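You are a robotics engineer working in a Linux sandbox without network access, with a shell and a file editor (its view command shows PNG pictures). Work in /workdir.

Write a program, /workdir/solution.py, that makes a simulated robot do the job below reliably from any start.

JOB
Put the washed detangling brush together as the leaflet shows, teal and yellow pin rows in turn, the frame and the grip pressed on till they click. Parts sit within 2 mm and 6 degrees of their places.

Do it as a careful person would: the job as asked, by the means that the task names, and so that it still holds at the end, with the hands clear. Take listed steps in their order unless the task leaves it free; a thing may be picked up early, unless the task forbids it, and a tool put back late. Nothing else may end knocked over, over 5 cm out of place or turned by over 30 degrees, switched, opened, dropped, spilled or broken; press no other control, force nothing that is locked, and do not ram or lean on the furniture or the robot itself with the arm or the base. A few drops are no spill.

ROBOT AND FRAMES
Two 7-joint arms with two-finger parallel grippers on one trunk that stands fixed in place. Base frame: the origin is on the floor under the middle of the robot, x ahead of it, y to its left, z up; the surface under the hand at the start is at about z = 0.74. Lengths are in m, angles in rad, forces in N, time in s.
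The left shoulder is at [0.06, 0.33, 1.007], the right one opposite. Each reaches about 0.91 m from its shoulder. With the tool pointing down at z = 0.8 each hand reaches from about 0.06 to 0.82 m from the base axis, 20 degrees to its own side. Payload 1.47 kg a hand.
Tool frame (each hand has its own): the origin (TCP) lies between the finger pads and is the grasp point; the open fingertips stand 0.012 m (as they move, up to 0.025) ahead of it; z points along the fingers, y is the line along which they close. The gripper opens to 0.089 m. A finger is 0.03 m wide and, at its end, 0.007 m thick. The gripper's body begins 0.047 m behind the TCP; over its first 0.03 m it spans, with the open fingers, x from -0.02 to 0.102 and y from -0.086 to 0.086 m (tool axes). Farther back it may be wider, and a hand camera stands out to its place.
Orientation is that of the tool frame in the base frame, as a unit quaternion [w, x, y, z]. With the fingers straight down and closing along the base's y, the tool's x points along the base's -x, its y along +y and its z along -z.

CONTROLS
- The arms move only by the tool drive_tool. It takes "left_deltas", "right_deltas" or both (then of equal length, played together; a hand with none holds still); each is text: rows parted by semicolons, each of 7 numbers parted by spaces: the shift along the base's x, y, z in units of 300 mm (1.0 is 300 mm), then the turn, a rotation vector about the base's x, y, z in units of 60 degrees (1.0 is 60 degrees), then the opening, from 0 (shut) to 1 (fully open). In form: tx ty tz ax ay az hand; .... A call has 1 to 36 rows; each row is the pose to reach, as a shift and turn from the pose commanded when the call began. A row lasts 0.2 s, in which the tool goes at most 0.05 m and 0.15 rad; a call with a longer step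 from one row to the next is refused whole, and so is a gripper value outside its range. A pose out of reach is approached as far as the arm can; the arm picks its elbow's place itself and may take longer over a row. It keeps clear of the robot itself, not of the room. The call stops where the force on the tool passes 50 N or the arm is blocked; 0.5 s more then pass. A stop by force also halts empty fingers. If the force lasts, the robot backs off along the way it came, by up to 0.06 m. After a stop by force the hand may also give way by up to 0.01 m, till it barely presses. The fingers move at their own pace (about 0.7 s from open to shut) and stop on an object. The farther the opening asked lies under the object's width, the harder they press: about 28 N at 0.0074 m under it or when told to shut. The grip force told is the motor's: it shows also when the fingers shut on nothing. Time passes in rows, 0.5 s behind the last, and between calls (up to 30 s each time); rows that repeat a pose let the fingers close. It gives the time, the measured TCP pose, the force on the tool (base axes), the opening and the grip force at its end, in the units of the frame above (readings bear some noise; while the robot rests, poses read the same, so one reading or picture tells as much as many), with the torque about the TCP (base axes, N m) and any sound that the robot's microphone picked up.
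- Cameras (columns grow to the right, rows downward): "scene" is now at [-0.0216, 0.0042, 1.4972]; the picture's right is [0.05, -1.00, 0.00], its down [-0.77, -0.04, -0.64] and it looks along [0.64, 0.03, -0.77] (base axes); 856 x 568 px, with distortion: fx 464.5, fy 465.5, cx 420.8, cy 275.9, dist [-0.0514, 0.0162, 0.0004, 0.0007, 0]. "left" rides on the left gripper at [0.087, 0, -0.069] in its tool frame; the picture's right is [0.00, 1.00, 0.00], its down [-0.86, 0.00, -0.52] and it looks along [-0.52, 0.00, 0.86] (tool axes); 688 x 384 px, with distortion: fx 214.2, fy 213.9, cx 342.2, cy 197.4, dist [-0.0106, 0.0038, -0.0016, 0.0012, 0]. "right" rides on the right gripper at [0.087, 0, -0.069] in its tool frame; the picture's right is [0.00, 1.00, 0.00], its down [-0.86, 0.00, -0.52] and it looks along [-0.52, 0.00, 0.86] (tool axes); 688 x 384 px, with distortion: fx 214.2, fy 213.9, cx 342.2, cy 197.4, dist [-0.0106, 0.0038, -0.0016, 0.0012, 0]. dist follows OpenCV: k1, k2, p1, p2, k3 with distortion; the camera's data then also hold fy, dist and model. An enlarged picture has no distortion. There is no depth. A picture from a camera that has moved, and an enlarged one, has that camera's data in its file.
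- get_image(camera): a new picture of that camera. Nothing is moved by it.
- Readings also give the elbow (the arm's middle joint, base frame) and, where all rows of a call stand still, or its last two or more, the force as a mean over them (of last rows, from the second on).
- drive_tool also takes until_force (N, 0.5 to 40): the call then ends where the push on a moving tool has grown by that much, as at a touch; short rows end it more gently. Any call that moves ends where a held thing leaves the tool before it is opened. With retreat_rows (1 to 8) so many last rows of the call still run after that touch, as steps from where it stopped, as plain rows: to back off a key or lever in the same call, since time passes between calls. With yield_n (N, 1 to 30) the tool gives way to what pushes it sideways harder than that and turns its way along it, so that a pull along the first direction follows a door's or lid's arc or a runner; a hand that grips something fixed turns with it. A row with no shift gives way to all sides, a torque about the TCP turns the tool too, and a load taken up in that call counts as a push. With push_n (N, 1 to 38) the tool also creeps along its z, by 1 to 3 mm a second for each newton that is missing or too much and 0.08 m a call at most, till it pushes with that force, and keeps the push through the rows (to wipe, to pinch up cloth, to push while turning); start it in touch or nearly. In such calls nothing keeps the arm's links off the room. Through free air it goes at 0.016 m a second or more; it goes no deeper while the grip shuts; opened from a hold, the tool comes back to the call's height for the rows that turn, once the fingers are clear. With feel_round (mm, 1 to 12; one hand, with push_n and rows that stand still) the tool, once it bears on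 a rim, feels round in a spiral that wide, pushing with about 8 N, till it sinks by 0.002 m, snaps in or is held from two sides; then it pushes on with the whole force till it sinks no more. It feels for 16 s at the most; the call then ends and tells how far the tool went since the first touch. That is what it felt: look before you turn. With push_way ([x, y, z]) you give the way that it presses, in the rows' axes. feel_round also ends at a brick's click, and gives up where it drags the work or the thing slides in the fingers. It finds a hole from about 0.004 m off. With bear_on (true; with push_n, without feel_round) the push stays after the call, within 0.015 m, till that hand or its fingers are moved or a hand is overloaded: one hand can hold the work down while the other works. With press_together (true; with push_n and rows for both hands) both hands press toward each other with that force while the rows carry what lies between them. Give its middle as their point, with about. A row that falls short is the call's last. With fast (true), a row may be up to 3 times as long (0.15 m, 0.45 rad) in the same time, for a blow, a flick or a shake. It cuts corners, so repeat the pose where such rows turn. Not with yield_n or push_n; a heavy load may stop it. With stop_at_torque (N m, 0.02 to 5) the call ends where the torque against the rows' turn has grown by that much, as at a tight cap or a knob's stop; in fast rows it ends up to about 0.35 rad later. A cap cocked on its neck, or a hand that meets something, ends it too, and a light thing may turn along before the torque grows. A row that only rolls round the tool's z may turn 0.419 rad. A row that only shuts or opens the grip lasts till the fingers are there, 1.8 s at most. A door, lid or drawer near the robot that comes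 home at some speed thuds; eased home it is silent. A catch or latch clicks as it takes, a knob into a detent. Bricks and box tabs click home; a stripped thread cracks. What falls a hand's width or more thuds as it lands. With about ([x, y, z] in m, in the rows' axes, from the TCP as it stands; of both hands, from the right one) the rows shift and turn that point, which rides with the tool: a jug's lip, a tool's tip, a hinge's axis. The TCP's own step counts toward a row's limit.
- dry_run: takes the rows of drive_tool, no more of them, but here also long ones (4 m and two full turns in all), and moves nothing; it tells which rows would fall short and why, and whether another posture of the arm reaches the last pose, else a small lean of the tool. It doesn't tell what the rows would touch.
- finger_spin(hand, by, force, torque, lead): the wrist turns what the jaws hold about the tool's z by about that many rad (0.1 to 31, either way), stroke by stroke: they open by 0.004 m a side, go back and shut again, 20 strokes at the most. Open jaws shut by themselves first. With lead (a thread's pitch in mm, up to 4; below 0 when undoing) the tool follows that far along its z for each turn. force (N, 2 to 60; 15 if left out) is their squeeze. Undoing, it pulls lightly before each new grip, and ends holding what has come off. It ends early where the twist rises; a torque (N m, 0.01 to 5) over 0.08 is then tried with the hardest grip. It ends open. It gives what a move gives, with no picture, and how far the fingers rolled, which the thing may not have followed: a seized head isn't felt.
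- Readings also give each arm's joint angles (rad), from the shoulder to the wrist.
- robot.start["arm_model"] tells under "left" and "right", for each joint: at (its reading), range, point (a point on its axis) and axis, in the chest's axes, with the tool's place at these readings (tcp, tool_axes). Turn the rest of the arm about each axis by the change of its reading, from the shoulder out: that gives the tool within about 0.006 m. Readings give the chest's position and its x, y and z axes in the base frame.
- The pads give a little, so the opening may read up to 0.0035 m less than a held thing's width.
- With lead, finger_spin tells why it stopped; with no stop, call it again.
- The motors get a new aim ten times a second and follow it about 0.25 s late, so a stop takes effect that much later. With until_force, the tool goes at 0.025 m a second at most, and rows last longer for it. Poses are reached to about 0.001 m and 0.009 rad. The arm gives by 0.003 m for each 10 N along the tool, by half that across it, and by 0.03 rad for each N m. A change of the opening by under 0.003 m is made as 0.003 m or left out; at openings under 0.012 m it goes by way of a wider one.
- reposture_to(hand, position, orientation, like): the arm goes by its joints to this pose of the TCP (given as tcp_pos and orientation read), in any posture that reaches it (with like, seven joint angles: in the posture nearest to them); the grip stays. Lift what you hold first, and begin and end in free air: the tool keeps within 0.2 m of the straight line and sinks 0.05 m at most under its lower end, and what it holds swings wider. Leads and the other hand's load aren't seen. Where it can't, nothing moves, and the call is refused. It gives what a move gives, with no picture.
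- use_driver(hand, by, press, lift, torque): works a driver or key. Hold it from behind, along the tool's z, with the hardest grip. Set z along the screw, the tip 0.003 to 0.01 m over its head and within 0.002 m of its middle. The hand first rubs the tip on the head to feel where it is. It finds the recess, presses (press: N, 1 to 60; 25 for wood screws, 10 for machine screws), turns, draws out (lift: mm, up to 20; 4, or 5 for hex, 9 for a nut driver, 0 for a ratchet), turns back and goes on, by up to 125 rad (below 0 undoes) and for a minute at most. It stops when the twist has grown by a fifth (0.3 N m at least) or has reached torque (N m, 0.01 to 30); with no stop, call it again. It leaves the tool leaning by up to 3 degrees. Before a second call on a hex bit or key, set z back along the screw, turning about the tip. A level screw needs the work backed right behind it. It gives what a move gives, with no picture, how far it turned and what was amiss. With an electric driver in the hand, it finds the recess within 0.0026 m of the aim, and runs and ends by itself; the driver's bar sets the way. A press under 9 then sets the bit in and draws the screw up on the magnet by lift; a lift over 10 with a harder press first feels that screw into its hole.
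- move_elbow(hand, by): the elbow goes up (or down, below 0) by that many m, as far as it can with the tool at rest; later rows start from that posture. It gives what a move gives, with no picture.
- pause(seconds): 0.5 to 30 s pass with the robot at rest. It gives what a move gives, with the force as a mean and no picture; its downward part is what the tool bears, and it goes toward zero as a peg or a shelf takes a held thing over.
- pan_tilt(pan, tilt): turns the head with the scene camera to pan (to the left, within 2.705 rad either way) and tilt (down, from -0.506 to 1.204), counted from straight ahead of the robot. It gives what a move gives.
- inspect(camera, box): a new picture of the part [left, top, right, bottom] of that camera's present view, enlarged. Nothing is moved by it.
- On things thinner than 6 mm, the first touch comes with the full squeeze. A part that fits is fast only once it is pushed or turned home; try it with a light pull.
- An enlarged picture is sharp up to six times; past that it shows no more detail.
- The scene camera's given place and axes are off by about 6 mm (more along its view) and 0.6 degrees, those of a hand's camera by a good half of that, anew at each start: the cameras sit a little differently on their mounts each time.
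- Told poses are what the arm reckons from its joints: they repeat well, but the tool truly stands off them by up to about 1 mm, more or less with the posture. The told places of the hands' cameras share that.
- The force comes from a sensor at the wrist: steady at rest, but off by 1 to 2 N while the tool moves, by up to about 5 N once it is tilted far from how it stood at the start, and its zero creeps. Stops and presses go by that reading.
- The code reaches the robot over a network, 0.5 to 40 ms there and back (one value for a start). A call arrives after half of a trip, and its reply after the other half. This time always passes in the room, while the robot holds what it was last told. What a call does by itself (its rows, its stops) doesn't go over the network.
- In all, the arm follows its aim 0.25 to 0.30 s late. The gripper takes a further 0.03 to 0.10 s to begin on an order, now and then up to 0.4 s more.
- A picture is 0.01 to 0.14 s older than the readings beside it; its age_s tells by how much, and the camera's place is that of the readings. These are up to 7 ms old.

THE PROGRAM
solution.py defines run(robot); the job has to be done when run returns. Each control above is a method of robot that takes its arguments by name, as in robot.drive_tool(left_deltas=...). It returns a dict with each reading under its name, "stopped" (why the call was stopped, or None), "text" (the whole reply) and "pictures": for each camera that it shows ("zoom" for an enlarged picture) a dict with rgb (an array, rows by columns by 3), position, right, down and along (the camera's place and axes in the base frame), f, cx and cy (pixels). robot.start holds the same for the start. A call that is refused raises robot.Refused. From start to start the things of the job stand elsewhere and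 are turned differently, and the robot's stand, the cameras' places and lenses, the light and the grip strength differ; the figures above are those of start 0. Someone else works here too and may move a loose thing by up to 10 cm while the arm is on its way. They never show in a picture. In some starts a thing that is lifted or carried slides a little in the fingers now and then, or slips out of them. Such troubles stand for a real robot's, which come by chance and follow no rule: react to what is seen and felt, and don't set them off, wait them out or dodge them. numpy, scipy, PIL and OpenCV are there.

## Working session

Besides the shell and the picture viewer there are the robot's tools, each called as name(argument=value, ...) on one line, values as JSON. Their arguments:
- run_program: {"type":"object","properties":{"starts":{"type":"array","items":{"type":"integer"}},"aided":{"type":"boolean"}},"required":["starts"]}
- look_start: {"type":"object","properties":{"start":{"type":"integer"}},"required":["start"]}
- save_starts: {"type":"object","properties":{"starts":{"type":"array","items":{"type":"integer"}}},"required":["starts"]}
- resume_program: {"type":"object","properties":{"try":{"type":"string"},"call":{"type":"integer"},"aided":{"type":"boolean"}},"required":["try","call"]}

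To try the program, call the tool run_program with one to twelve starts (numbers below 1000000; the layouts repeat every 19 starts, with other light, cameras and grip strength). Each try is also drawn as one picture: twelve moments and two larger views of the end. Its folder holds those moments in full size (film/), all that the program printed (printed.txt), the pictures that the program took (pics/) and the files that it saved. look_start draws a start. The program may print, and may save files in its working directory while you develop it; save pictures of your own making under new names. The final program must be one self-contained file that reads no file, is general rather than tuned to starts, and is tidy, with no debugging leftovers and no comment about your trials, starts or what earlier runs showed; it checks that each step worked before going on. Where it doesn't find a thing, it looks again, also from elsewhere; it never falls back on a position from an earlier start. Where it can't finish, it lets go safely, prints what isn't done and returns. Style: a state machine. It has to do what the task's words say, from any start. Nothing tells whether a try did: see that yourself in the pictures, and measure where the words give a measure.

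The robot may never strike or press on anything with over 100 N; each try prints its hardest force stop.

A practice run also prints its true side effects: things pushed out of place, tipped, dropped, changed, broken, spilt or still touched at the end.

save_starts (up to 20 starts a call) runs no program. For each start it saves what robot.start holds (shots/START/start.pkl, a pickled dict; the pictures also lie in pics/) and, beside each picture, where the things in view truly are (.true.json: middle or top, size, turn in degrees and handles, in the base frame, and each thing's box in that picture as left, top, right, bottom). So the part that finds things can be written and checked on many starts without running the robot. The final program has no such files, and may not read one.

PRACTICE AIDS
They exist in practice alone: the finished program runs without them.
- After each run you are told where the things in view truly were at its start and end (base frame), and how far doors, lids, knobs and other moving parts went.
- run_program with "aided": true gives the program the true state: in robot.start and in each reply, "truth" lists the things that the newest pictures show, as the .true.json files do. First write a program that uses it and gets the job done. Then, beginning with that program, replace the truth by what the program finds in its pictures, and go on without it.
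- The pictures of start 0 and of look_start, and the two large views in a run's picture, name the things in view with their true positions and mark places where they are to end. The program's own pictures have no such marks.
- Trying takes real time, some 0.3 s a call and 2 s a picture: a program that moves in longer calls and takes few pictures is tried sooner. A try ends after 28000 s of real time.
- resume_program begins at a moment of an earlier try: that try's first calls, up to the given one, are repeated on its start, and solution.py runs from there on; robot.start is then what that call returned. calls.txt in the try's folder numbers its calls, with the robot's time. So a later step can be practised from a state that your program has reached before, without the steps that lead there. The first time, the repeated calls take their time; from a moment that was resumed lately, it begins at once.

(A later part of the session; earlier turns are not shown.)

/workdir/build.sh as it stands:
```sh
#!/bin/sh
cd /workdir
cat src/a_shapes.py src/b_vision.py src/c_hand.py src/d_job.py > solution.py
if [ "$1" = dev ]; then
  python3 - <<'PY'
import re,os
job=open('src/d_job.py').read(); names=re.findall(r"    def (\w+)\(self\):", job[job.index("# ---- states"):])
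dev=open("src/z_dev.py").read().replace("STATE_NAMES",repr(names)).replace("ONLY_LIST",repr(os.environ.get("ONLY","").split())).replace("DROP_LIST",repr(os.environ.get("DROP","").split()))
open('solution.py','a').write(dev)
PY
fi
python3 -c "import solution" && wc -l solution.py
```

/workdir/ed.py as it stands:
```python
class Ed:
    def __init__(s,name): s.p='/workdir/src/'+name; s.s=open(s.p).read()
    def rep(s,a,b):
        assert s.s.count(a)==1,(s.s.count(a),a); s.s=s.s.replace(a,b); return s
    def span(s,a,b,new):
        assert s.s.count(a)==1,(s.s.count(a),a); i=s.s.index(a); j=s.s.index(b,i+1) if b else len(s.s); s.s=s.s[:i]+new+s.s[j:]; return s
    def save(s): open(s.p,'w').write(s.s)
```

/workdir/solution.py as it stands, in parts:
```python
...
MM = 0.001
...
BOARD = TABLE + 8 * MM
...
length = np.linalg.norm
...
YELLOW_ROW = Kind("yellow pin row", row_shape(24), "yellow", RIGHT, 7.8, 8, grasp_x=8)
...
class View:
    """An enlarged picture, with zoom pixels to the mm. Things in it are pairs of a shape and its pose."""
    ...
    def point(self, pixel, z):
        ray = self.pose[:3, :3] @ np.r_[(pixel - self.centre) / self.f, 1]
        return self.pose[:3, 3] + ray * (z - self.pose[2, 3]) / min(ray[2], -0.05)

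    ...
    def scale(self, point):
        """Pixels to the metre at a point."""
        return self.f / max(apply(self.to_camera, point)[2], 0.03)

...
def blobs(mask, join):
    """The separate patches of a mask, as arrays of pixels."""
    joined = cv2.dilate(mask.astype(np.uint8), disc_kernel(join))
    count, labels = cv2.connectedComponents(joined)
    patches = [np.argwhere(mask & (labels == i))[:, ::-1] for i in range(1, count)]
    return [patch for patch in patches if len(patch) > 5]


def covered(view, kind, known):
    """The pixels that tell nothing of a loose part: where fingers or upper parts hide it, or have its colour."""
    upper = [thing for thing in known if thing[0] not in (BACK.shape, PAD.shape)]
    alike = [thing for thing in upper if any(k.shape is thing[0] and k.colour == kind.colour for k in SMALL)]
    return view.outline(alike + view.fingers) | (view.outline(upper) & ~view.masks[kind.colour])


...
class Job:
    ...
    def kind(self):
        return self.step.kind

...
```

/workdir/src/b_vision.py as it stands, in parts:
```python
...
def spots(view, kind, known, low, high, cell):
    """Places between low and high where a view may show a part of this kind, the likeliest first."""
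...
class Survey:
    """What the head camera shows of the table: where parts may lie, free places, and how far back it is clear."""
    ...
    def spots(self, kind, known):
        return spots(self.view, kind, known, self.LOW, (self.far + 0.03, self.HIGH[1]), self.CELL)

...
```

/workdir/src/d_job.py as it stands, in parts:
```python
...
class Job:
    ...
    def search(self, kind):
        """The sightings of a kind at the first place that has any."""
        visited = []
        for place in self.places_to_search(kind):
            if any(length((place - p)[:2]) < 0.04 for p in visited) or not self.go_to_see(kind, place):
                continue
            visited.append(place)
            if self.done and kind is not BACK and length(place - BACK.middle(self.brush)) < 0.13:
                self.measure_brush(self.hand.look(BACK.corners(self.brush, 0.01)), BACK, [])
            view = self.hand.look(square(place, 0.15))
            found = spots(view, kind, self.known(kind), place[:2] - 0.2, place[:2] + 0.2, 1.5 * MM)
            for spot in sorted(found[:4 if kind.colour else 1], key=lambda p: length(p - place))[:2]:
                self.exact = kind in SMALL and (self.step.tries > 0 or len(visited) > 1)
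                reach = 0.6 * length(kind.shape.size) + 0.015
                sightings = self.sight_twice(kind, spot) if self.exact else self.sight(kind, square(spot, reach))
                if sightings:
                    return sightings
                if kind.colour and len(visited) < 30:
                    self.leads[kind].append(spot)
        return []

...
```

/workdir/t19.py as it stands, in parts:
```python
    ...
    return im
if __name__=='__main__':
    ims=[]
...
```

View /workdir/runs/035_start102/film.png

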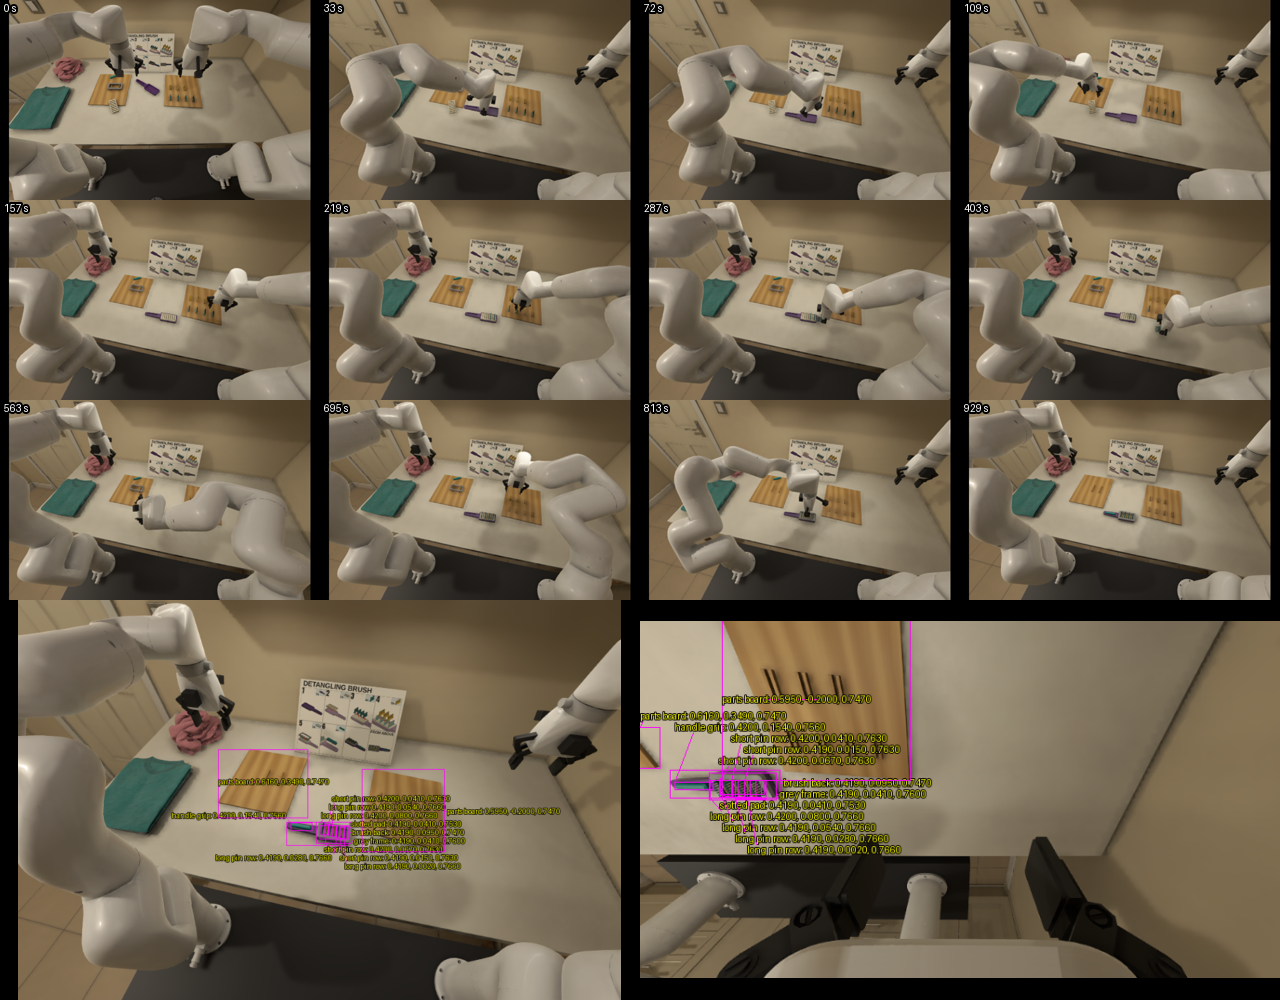

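```bash
cd /workdir && cat mont.py; ls runs/035_start102/pics | head -8; ls runs/035_start102/pics | tail -4; cat runs/035_start102/pics/$(ls runs/035_start102/pics | grep json | tail -1) | cut -c1-400; echo; python3 - <<'EOF'
import glob,cv2,numpy as np
ims=[]
for s in range(100,110):
    f=sorted(glob.glob(f'runs/035_start{s}/pics/*zoom*.png'))[-1]
    im=cv2.imread(f); k=min(480/im.shape[1],250/im.shape[0]); im=cv2.resize(im,None,fx=k,fy=k,interpolation=cv2.INTER_AREA)
    c=np.zeros((250,480,3),np.uint8); c[:im.shape[0],:im.shape[1]]=np.clip(im*1.25,0,255); cv2.putText(c,str(s),(4,18),0,0.6,(255,255,255),2); ims.append(c)
ims+= [np.zeros_like(ims[0])]*2
cv2.imwrite('/tmp/ends.png',np.vstack([np.hstack(ims[i:i+3]) for i in range(0,12,3)]))
EOF
```

```text
import sys,cv2,numpy as np
# mont.py out cols scale files...
out,cols,sc=sys.argv[1],int(sys.argv[2]),float(sys.argv[3])
ims=[cv2.imread(f) for f in sys.argv[4:]]
ims=[cv2.resize(i,None,fx=sc,fy=sc,interpolation=cv2.INTER_CUBIC if sc>1 else cv2.INTER_AREA) for i in ims]
h=max(i.shape[0] for i in ims); w=max(i.shape[1] for i in ims)
rows=(len(ims)+cols-1)//cols
M=np.zeros((h*rows,w*cols,3),np.uint8)
for k,i in enumerate(ims): M[h*(k//cols):h*(k//cols)+i.shape[0],w*(k%cols):w*(k%cols)+i.shape[1]]=i
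cv2.imwrite(out,M)
000_left.json
000_left.png
000_right.json
000_right.png
000_scene.json
000_scene.png
001_left.json
001_left.png
613_zoom.json
613_zoom.png
623_zoom.json
623_zoom.png
{"position": [0.4724, 0.1575, 0.892], "right": [0.7641, -0.6451, -0.0], "down": [-0.5514, -0.6531, 0.5192], "along": [-0.335, -0.3967, -0.8546], "f": 292.0, "cx": 387.5, "cy": 245.8, "age_s": 0.114}
```

View /tmp/ends.png

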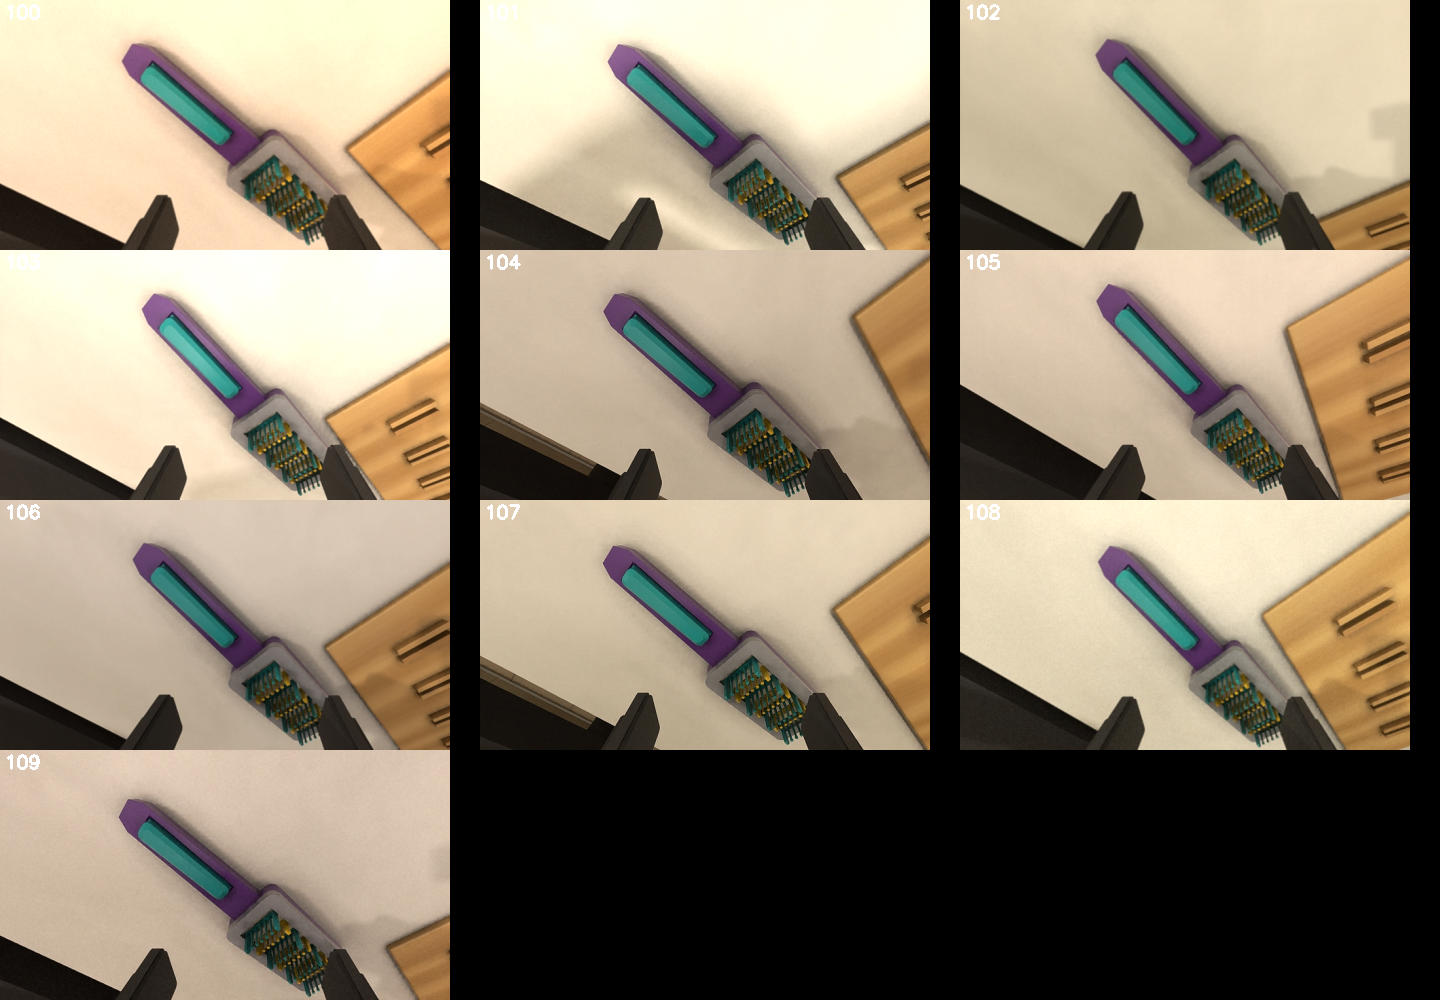

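```bash
cd /workdir && cat > sheet.py <<'EOF'
import glob,cv2,numpy as np,sys,os
def sheet(run,a=0,b=999,out='/tmp/sheet.png',W=176,H=124,cols=9):
    fs=sorted(glob.glob(f'runs/{run}/pics/*zoom*.png'))[a:b]; ims=[]
    for i,f in enumerate(fs):
        im=cv2.imread(f); k=min(W/im.shape[1],H/im.shape[0]); im=cv2.resize(im,None,fx=k,fy=k,interpolation=cv2.INTER_AREA)[:H,:W]
        c=np.zeros((H,W,3),np.uint8); c[:im.shape[0],:im.shape[1]]=np.clip(im*1.15,0,255); cv2.putText(c,str(a+i),(2,12),0,0.45,(0,0,255),1,cv2.LINE_AA); ims.append(c)
    while len(ims)%cols: ims.append(np.zeros((H,W,3),np.uint8))
    cv2.imwrite(out,np.vstack([np.hstack(ims[i:i+cols]) for i in range(0,len(ims),cols)]))
if __name__=='__main__': sheet(sys.argv[1],int(sys.argv[2]),int(sys.argv[3]),sys.argv[4])
EOF
for s in 100 101 102 103 104 105 106 107 108 109; do echo -n "$s: $(ls runs/035_start$s/pics/*zoom*.png | wc -l) zooms, $(grep -c pan_tilt runs/035_start$s/calls.txt) surveys, $(grep -c move_elbow runs/035_start$s/calls.txt) tucks;  "; done; python3 sheet.py 035_start102 16 115 /tmp/s102.png; python3 sheet.py 035_start104 12 120 /tmp/s104.png
```

```text
100: 87 zooms, 6 surveys, 1 tucks;  101: 101 zooms, 6 surveys, 1 tucks;  102: 124 zooms, 7 surveys, 2 tucks;  103: 95 zooms, 6 surveys, 1 tucks;  104: 127 zooms, 6 surveys, 2 tucks;  105: 98 zooms, 7 surveys, 1 tucks;  106: 89 zooms, 6 surveys, 1 tucks;  107: 93 zooms, 6 surveys, 1 tucks;  108: 86 zooms, 6 surveys, 1 tucks;  109: 109 zooms, 7 surveys, 4 tucks;  
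```

View /tmp/s102.png

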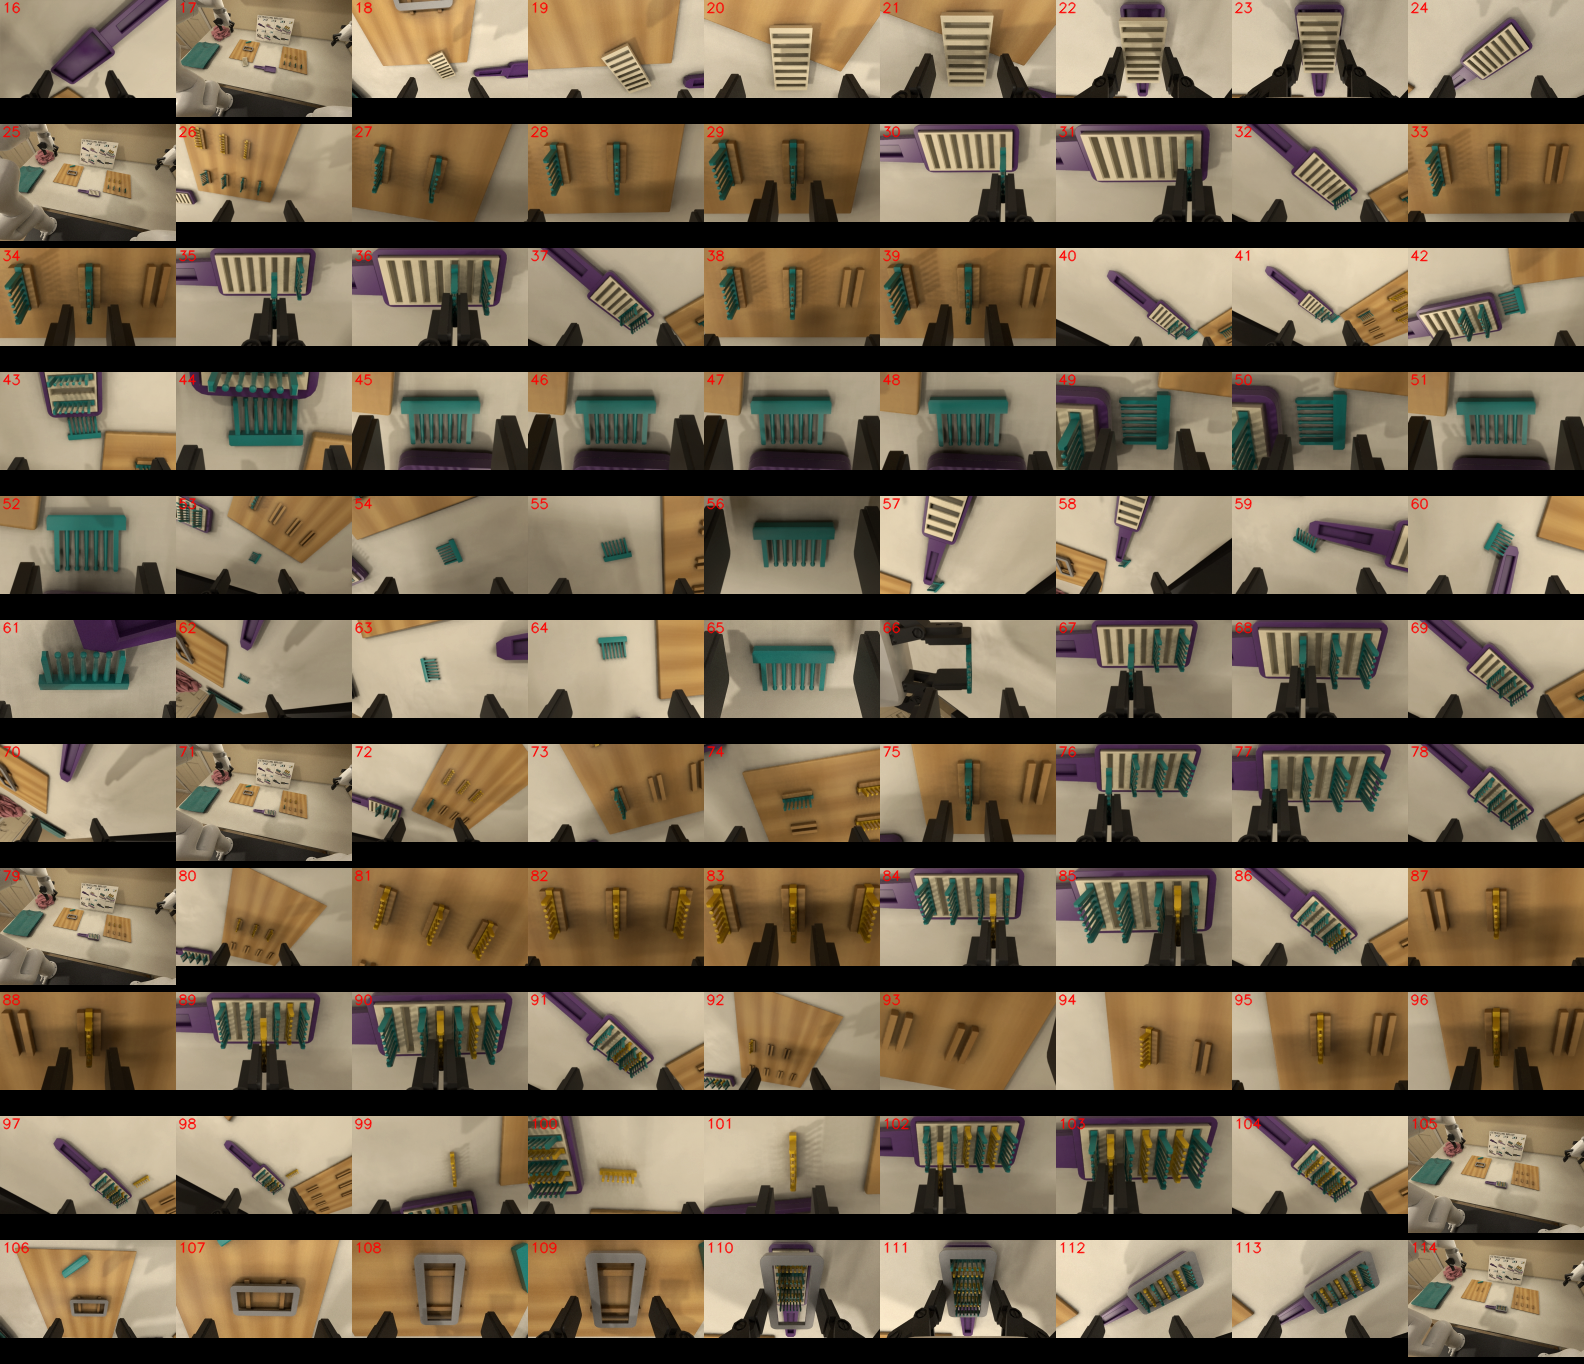

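View /tmp/s104.png

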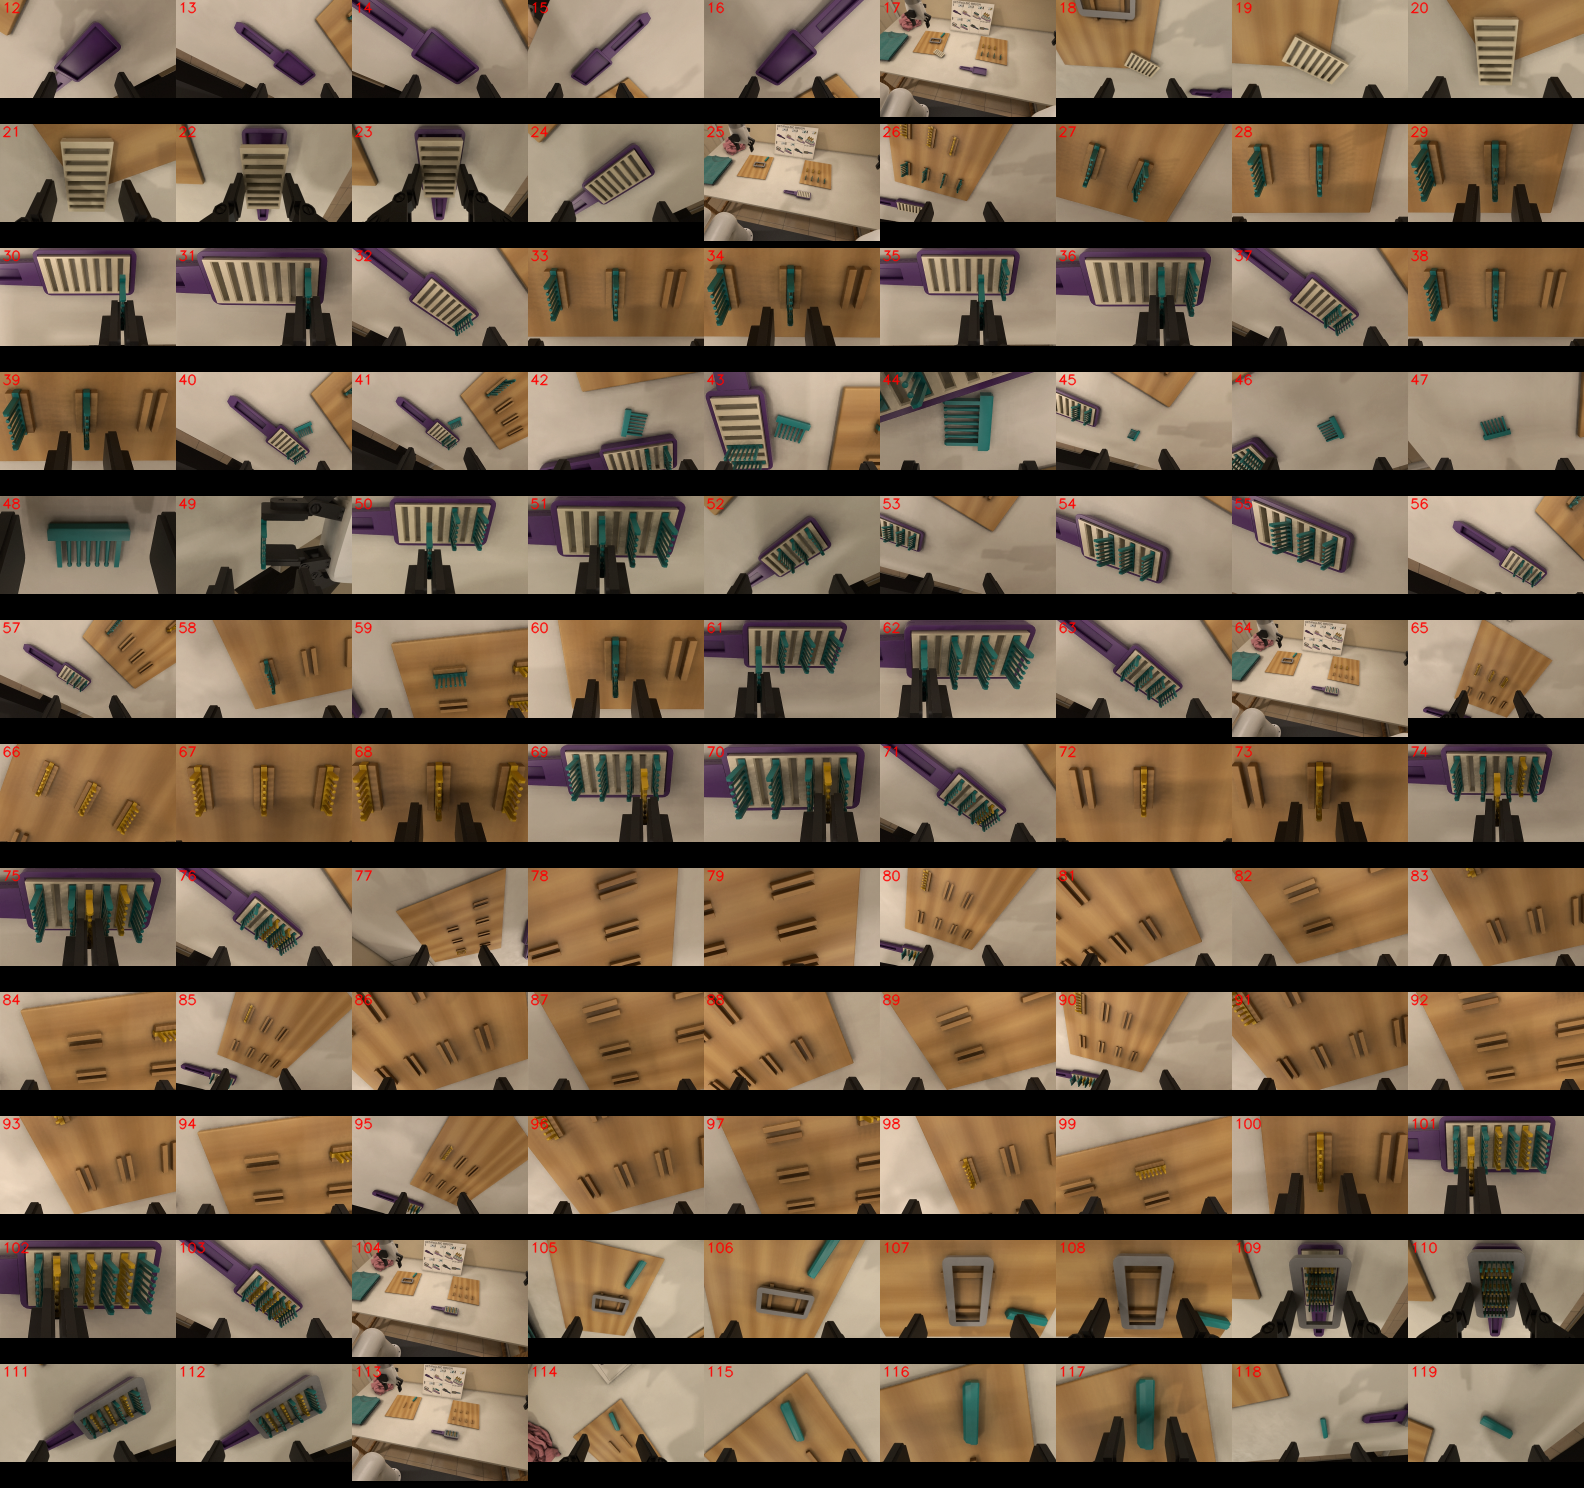

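```bash
cd /workdir; python3 - <<'EOF'
from sheet import sheet
sheet('035_start109',0,120,'/tmp/s109.png',W=132,H=80,cols=12)
sheet('035_start101',0,120,'/tmp/a.png',W=132,H=80,cols=12)
sheet('035_start105',0,120,'/tmp/b.png',W=132,H=80,cols=12)
import cv2,numpy as np
a,b=cv2.imread('/tmp/a.png'),cv2.imread('/tmp/b.png')
cv2.imwrite('/tmp/s101_105.png',np.vstack([a,np.full((10,a.shape[1],3),255,np.uint8),b]))
EOF
```

```text
(no output)
```

View /tmp/s109.png

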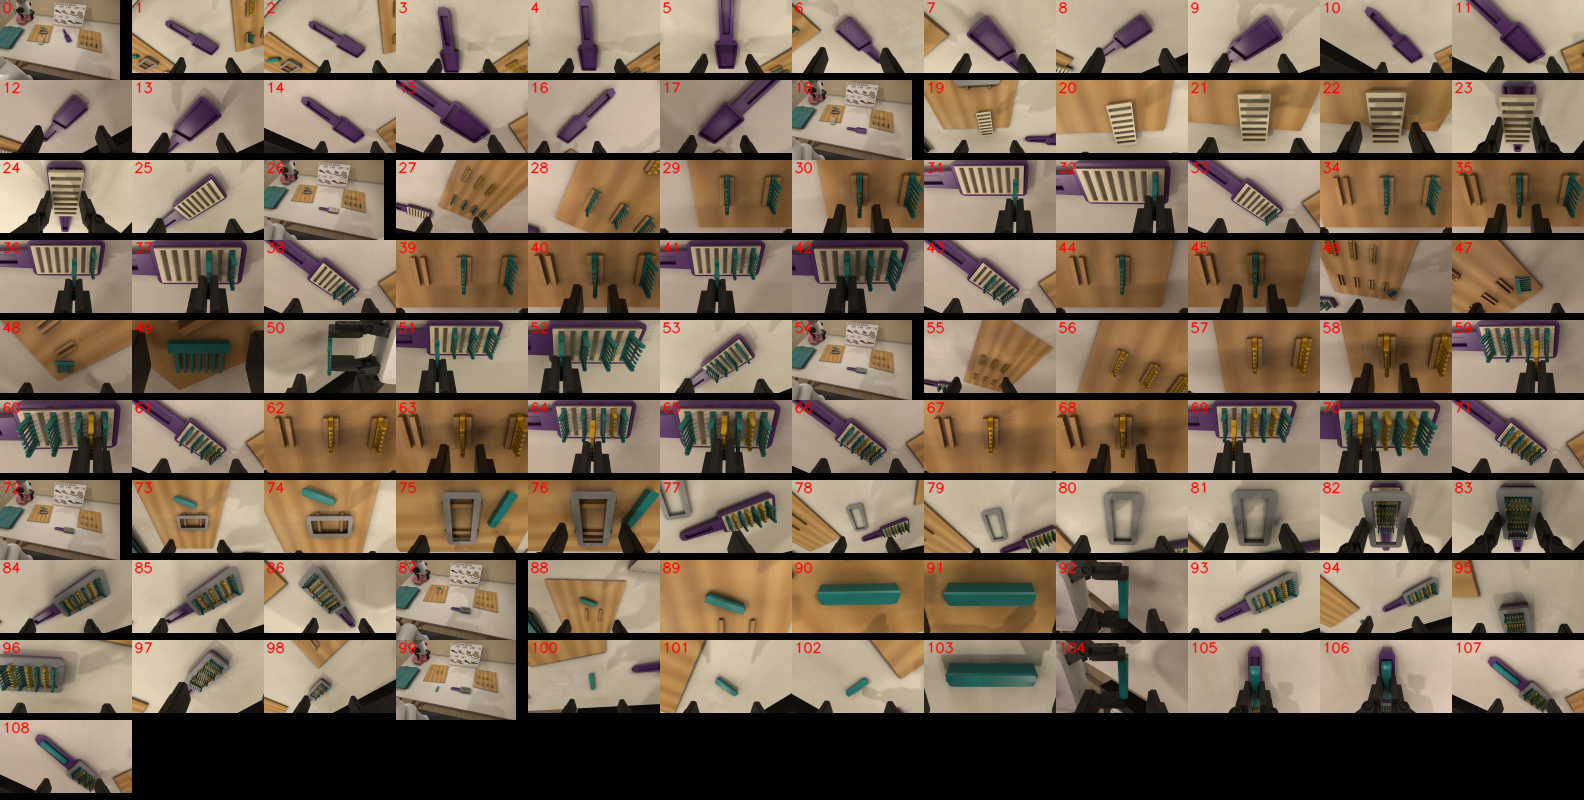

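View /tmp/s101_105.png

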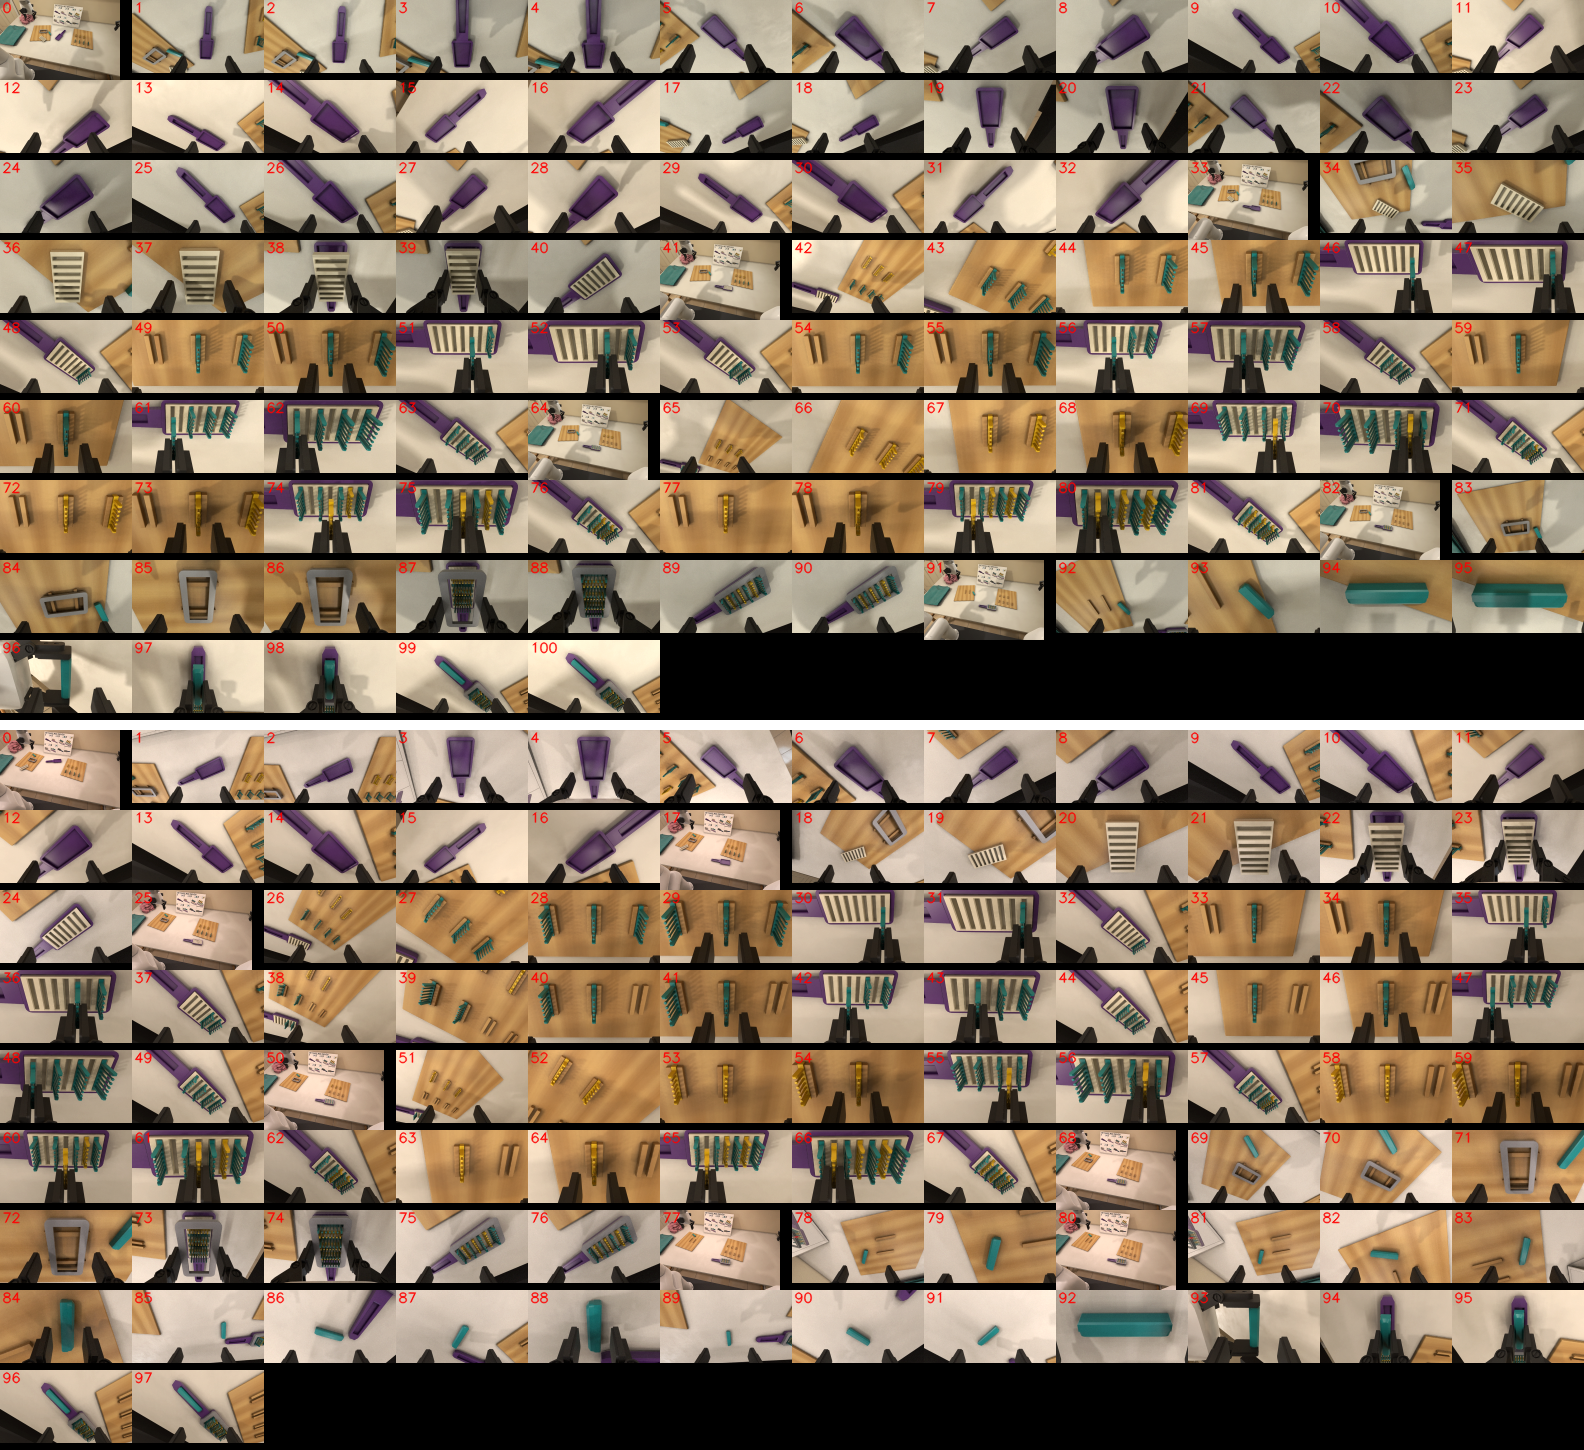

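```bash
cd /workdir; cat > t23.py <<'EOF'
import glob,json,sys,cv2,numpy as np
import solution as S
from solution import *
def load(run,i):
    f=sorted(glob.glob(f'runs/{run}/pics/*zoom*.png'))[i]; p=json.load(open(f[:-3]+'json')); p['rgb']=cv2.imread(f)[...,::-1].copy(); return p
def rate(view,kind):
    _, red, blue = view.tones.transpose(2, 0, 1); _, ra, ba = view.around.transpose(2, 0, 1)
    diluted = blue < np.minimum(ba - 0.25, -0.7)
    mask = (view.masks[kind.colour] | diluted) & (view.image.max(2) > 22) & ~covered(view, kind, [])
    out=[]
    for patch in blobs(mask, 2):
        place = view.point(patch.mean(0), BOARD + kind.height / 2)
        outline = np.array([view.point(u, place[2])[:2] for u in cv2.convexHull(patch.astype(np.int32))[:, 0]])
        extent = max(cv2.minAreaRect(outline.astype(np.float32))[1]) / length(kind.shape.size)
        if 0.3 < extent < 1.8:
            out.append("(%d,%d) e%.2f m%.2f a%.0f b%.2f g%.1f"%(*place[:2]*1e3,extent,view.masks[kind.colour][patch[:,1],patch[:,0]].mean(),len(patch)/(view.scale(place)*MM)**2,np.median(blue[patch[:,1],patch[:,0]]),np.median((view.tones[...,0]-view.around[...,0])[patch[:,1],patch[:,0]])))
    return out
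if __name__=='__main__':
  for run,idx in (('035_start104',(64,65,77,80,90)),('035_start102',(92,98)),('035_start109',(55,))):
    for i in idx:
        v=View(load(run,i),fingers=[]); print(run[-3:],i,' | '.join(rate(v,YELLOW_ROW)[:11]))
EOF
python3 t23.py
```

```text
104 64 (1438,-30) e0.58 m0.00 a126 b-0.80 g2.3 | (1278,19) e1.51 m0.00 a771 b-0.86 g2.3 | (716,2) e1.15 m0.20 a305 b-0.95 g2.4 | (714,-52) e1.15 m0.41 a296 b-1.01 g2.4 | (710,-106) e1.18 m0.47 a386 b-1.01 g2.4 | (224,552) e1.76 m0.00 a763 b-0.77 g1.4 | (220,-347) e1.65 m0.00 a754 b-0.74 g1.4 | (254,-457) e0.56 m0.00 a329 b-0.74 g1.5
104 65 (723,-4) e0.88 m0.30 a266 b-0.87 g2.3 | (720,-58) e0.93 m0.40 a313 b-0.96 g2.2 | (716,-113) e0.91 m0.67 a461 b-1.17 g2.1 | (633,-106) e0.76 m0.08 a54 b-0.89 g1.5 | (624,-156) e0.78 m0.04 a169 b-0.88 g1.4
104 77 (619,-164) e0.77 m0.00 a48 b-0.83 g1.4 | (619,-153) e0.77 m0.00 a49 b-0.83 g1.1 | (620,-112) e0.78 m0.34 a89 b-0.98 g1.3 | (621,-101) e0.77 m0.12 a78 b-0.93 g0.9 | (715,-116) e0.76 m0.44 a81 b-1.01 g1.3 | (715,-105) e0.74 m0.01 a67 b-0.85 g0.8 | (622,-59) e0.77 m0.32 a127 b-1.02 g1.3 | (624,-48) e0.76 m0.00 a74 b-0.85 g0.7 | (718,-64) e0.76 m0.38 a111 b-1.00 g1.3 | (719,-52) e0.74 m0.03 a78 b-0.84 g0.8 | (625,-6) e0.76 m0.40 a151 b-1.01 g1.2
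104 80 (720,-4) e0.83 m0.36 a354 b-0.90 g2.3 | (722,-15) e0.76 m0.00 a54 b-0.79 g1.8 | (630,0) e0.77 m0.03 a59 b-0.87 g1.6 | (629,-10) e0.78 m0.01 a57 b-0.88 g1.7 | (622,-164) e0.76 m0.05 a33 b-0.84 g1.5 | (439,3) e1.31 m1.00 a302 b-1.08 g2.1
104 90 (720,-3) e0.85 m0.49 a487 b-1.04 g2.3 | (722,-17) e0.77 m0.00 a130 b-0.80 g1.8 | (720,-59) e0.76 m0.13 a66 b-0.87 g1.5 | (720,-70) e0.76 m0.00 a52 b-0.85 g1.7 | (628,-1) e0.78 m0.00 a122 b-0.87 g1.6 | (627,-12) e0.81 m0.04 a111 b-0.93 g1.6 | (628,-54) e0.77 m0.05 a53 b-0.85 g1.5 | (628,-65) e0.77 m0.00 a44 b-0.83 g1.8 | (440,5) e1.35 m1.00 a354 b-1.09 g2.0 | (440,-21) e1.31 m1.00 a329 b-1.11 g2.0
102 92 (614,-115) e0.99 m0.70 a422 b-1.26 g2.1 | (538,-108) e0.33 m0.00 a16 b-0.84 g1.6 | (512,-264) e0.33 m0.00 a13 b-0.86 g1.5 | (430,34) e0.82 m1.00 a190 b-1.03 g2.2 | (429,10) e0.98 m1.00 a224 b-0.99 g2.1
102 98 (488,16) e0.75 m1.00 a278 b-1.11 g2.5 | (601,-95) e0.71 m0.00 a56 b-0.87 g1.6 | (418,37) e0.93 m0.96 a176 b-0.85 g2.1 | (431,12) e0.40 m1.00 a82 b-0.91 g2.3 | (594,-147) e0.74 m0.01 a58 b-0.91 g1.7 | (508,-88) e0.71 m0.09 a64 b-0.96 g1.6 | (401,6) e0.30 m1.00 a63 b-0.78 g1.9 | (589,-198) e0.69 m0.00 a47 b-0.89 g1.7 | (504,-140) e0.64 m0.00 a27 b-0.87 g1.8 | (498,-229) e0.70 m0.00 a79 b-0.83 g1.7
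109 55 (680,-132) e0.98 m0.46 a324 b-1.01 g2.1 | (673,-189) e1.04 m0.66 a488 b-1.21 g2.1 | (668,-244) e1.02 m0.63 a635 b-1.19 g2.0 | (586,-180) e0.78 m0.00 a43 b-0.86 g1.5 | (579,-231) e0.80 m0.15 a122 b-0.92 g1.3 | (560,-274) e0.49 m0.00 a53 b-0.81 g1.6
```

```bash
cd /workdir && python3 - <<'EOF'
from ed import Ed
Ed('b_vision.py').rep('''            extent = max(cv2.minAreaRect(outline.astype(np.float32))[1]) / length(kind.shape.size)
            if 0.3 < extent < 1.8:
                rated.append((abs(np.log(extent)) + 2 * max(0, -kind.side * place[1]), place))
''','''            extent = max(cv2.minAreaRect(outline.astype(np.float32))[1]) / length(kind.shape.size)
            thin = max(0.0, np.log(0.1 * (length(kind.shape.size) * view.scale(place)) ** 2 / len(patch)))
            if 0.3 < extent < 1.8:
                rated.append((abs(np.log(extent)) + thin + 2 * max(0, -kind.side * place[1]), place))
''').save()
Ed('d_job.py').rep("key=lambda p: length(p - place))[:2]:","key=lambda p: length(p - place)):").save()
EOF
./build.sh; awk 'length>120 {print FILENAME": "FNR}' solution.py; cat > t24.py <<'EOF'
import importlib.util,numpy as np,glob
from t23 import load
import solution as N
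sp=importlib.util.spec_from_file_location('old','bak/035/solution.py'); O=importlib.util.module_from_spec(sp); sp.loader.exec_module(O)
f=lambda L:' '.join('(%d,%d)'%tuple(p[:2]*1e3) for p in L[:4])
for run,i,k in (('104',80,'YELLOW_ROW'),('104',85,'YELLOW_ROW'),('104',90,'YELLOW_ROW'),('102',98,'YELLOW_ROW'),('102',41,'TEAL_ROW'),('109',46,'TEAL_ROW')):
    p=load('035_start'+run,i)
    print(run,i,*[tag+f(M.spots(M.View(p),getattr(M,k),[],np.array([.46,-.4]),np.array([.85,.2]),.0015)) for tag,M in (('old ',O),('| new ',N))])
# head-camera surveys: the first places for each coloured kind, old against new
same=diff=0
for s in range(100,110):
    fs=sorted(glob.glob(f'runs/035_start{s}/pics/*zoom*.png'))
    for i in range(len(fs)):
        import json
        if json.load(open(fs[i][:-3]+'json'))['position'][2]<1.3: continue
        p=load(f'035_start{s}',i); a,b=O.Survey(O.View(p)),N.Survey(N.View(p))
        for k in ('BACK','TEAL_ROW','YELLOW_ROW','GRIP'):
            x,y=a.spots(getattr(O,k),[]),b.spots(getattr(N,k),[])
            if len(x) and np.linalg.norm(x[0]-y[0])>0.001:
                diff+=1
                if i==0: print(s,i,k,f(x[:2]),'|',f(y[:2]))
            else: same+=1
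print(same,diff)
EOF
python3 t24.py
```

```text
1741 solution.py
104 80 old (720,-4) (629,-10) (630,0) (622,-164) | new (720,-4) (630,0) (629,-10) (722,-15)
104 85 old (720,-4) (620,-156) (624,-108) (717,-113) | new (720,-4) (620,-156) (717,-113) (624,-108)
104 90 old (720,-3) (627,-12) (628,-1) (628,-65) | new (720,-3) (722,-17) (628,-1) (627,-12)
102 98 old (594,-147) (488,16) (601,-95) (508,-88) | new (488,16) (498,-229) (508,-88) (594,-147)
102 41 old (510,-94) | new (510,-94)
109 46 old (543,-314) | new (543,-314)
101 0 TEAL_ROW (558,-77) (552,-187) | (552,-187) (555,-132)
103 0 TEAL_ROW (512,-17) (511,-72) | (511,-72) (511,-182)
105 0 TEAL_ROW (512,-58) (521,-5) | (503,-111) (521,-5)
107 0 YELLOW_ROW (223,-487) (708,-26) | (708,-26) (704,-136)
222 30
```

```bash
cd /workdir && mkdir -p bak/036 && cp -r src solution.py bak/036/ && md5sum solution.py
```

```text
d8318f219544007cf77882bb0c43eccb  solution.py
```

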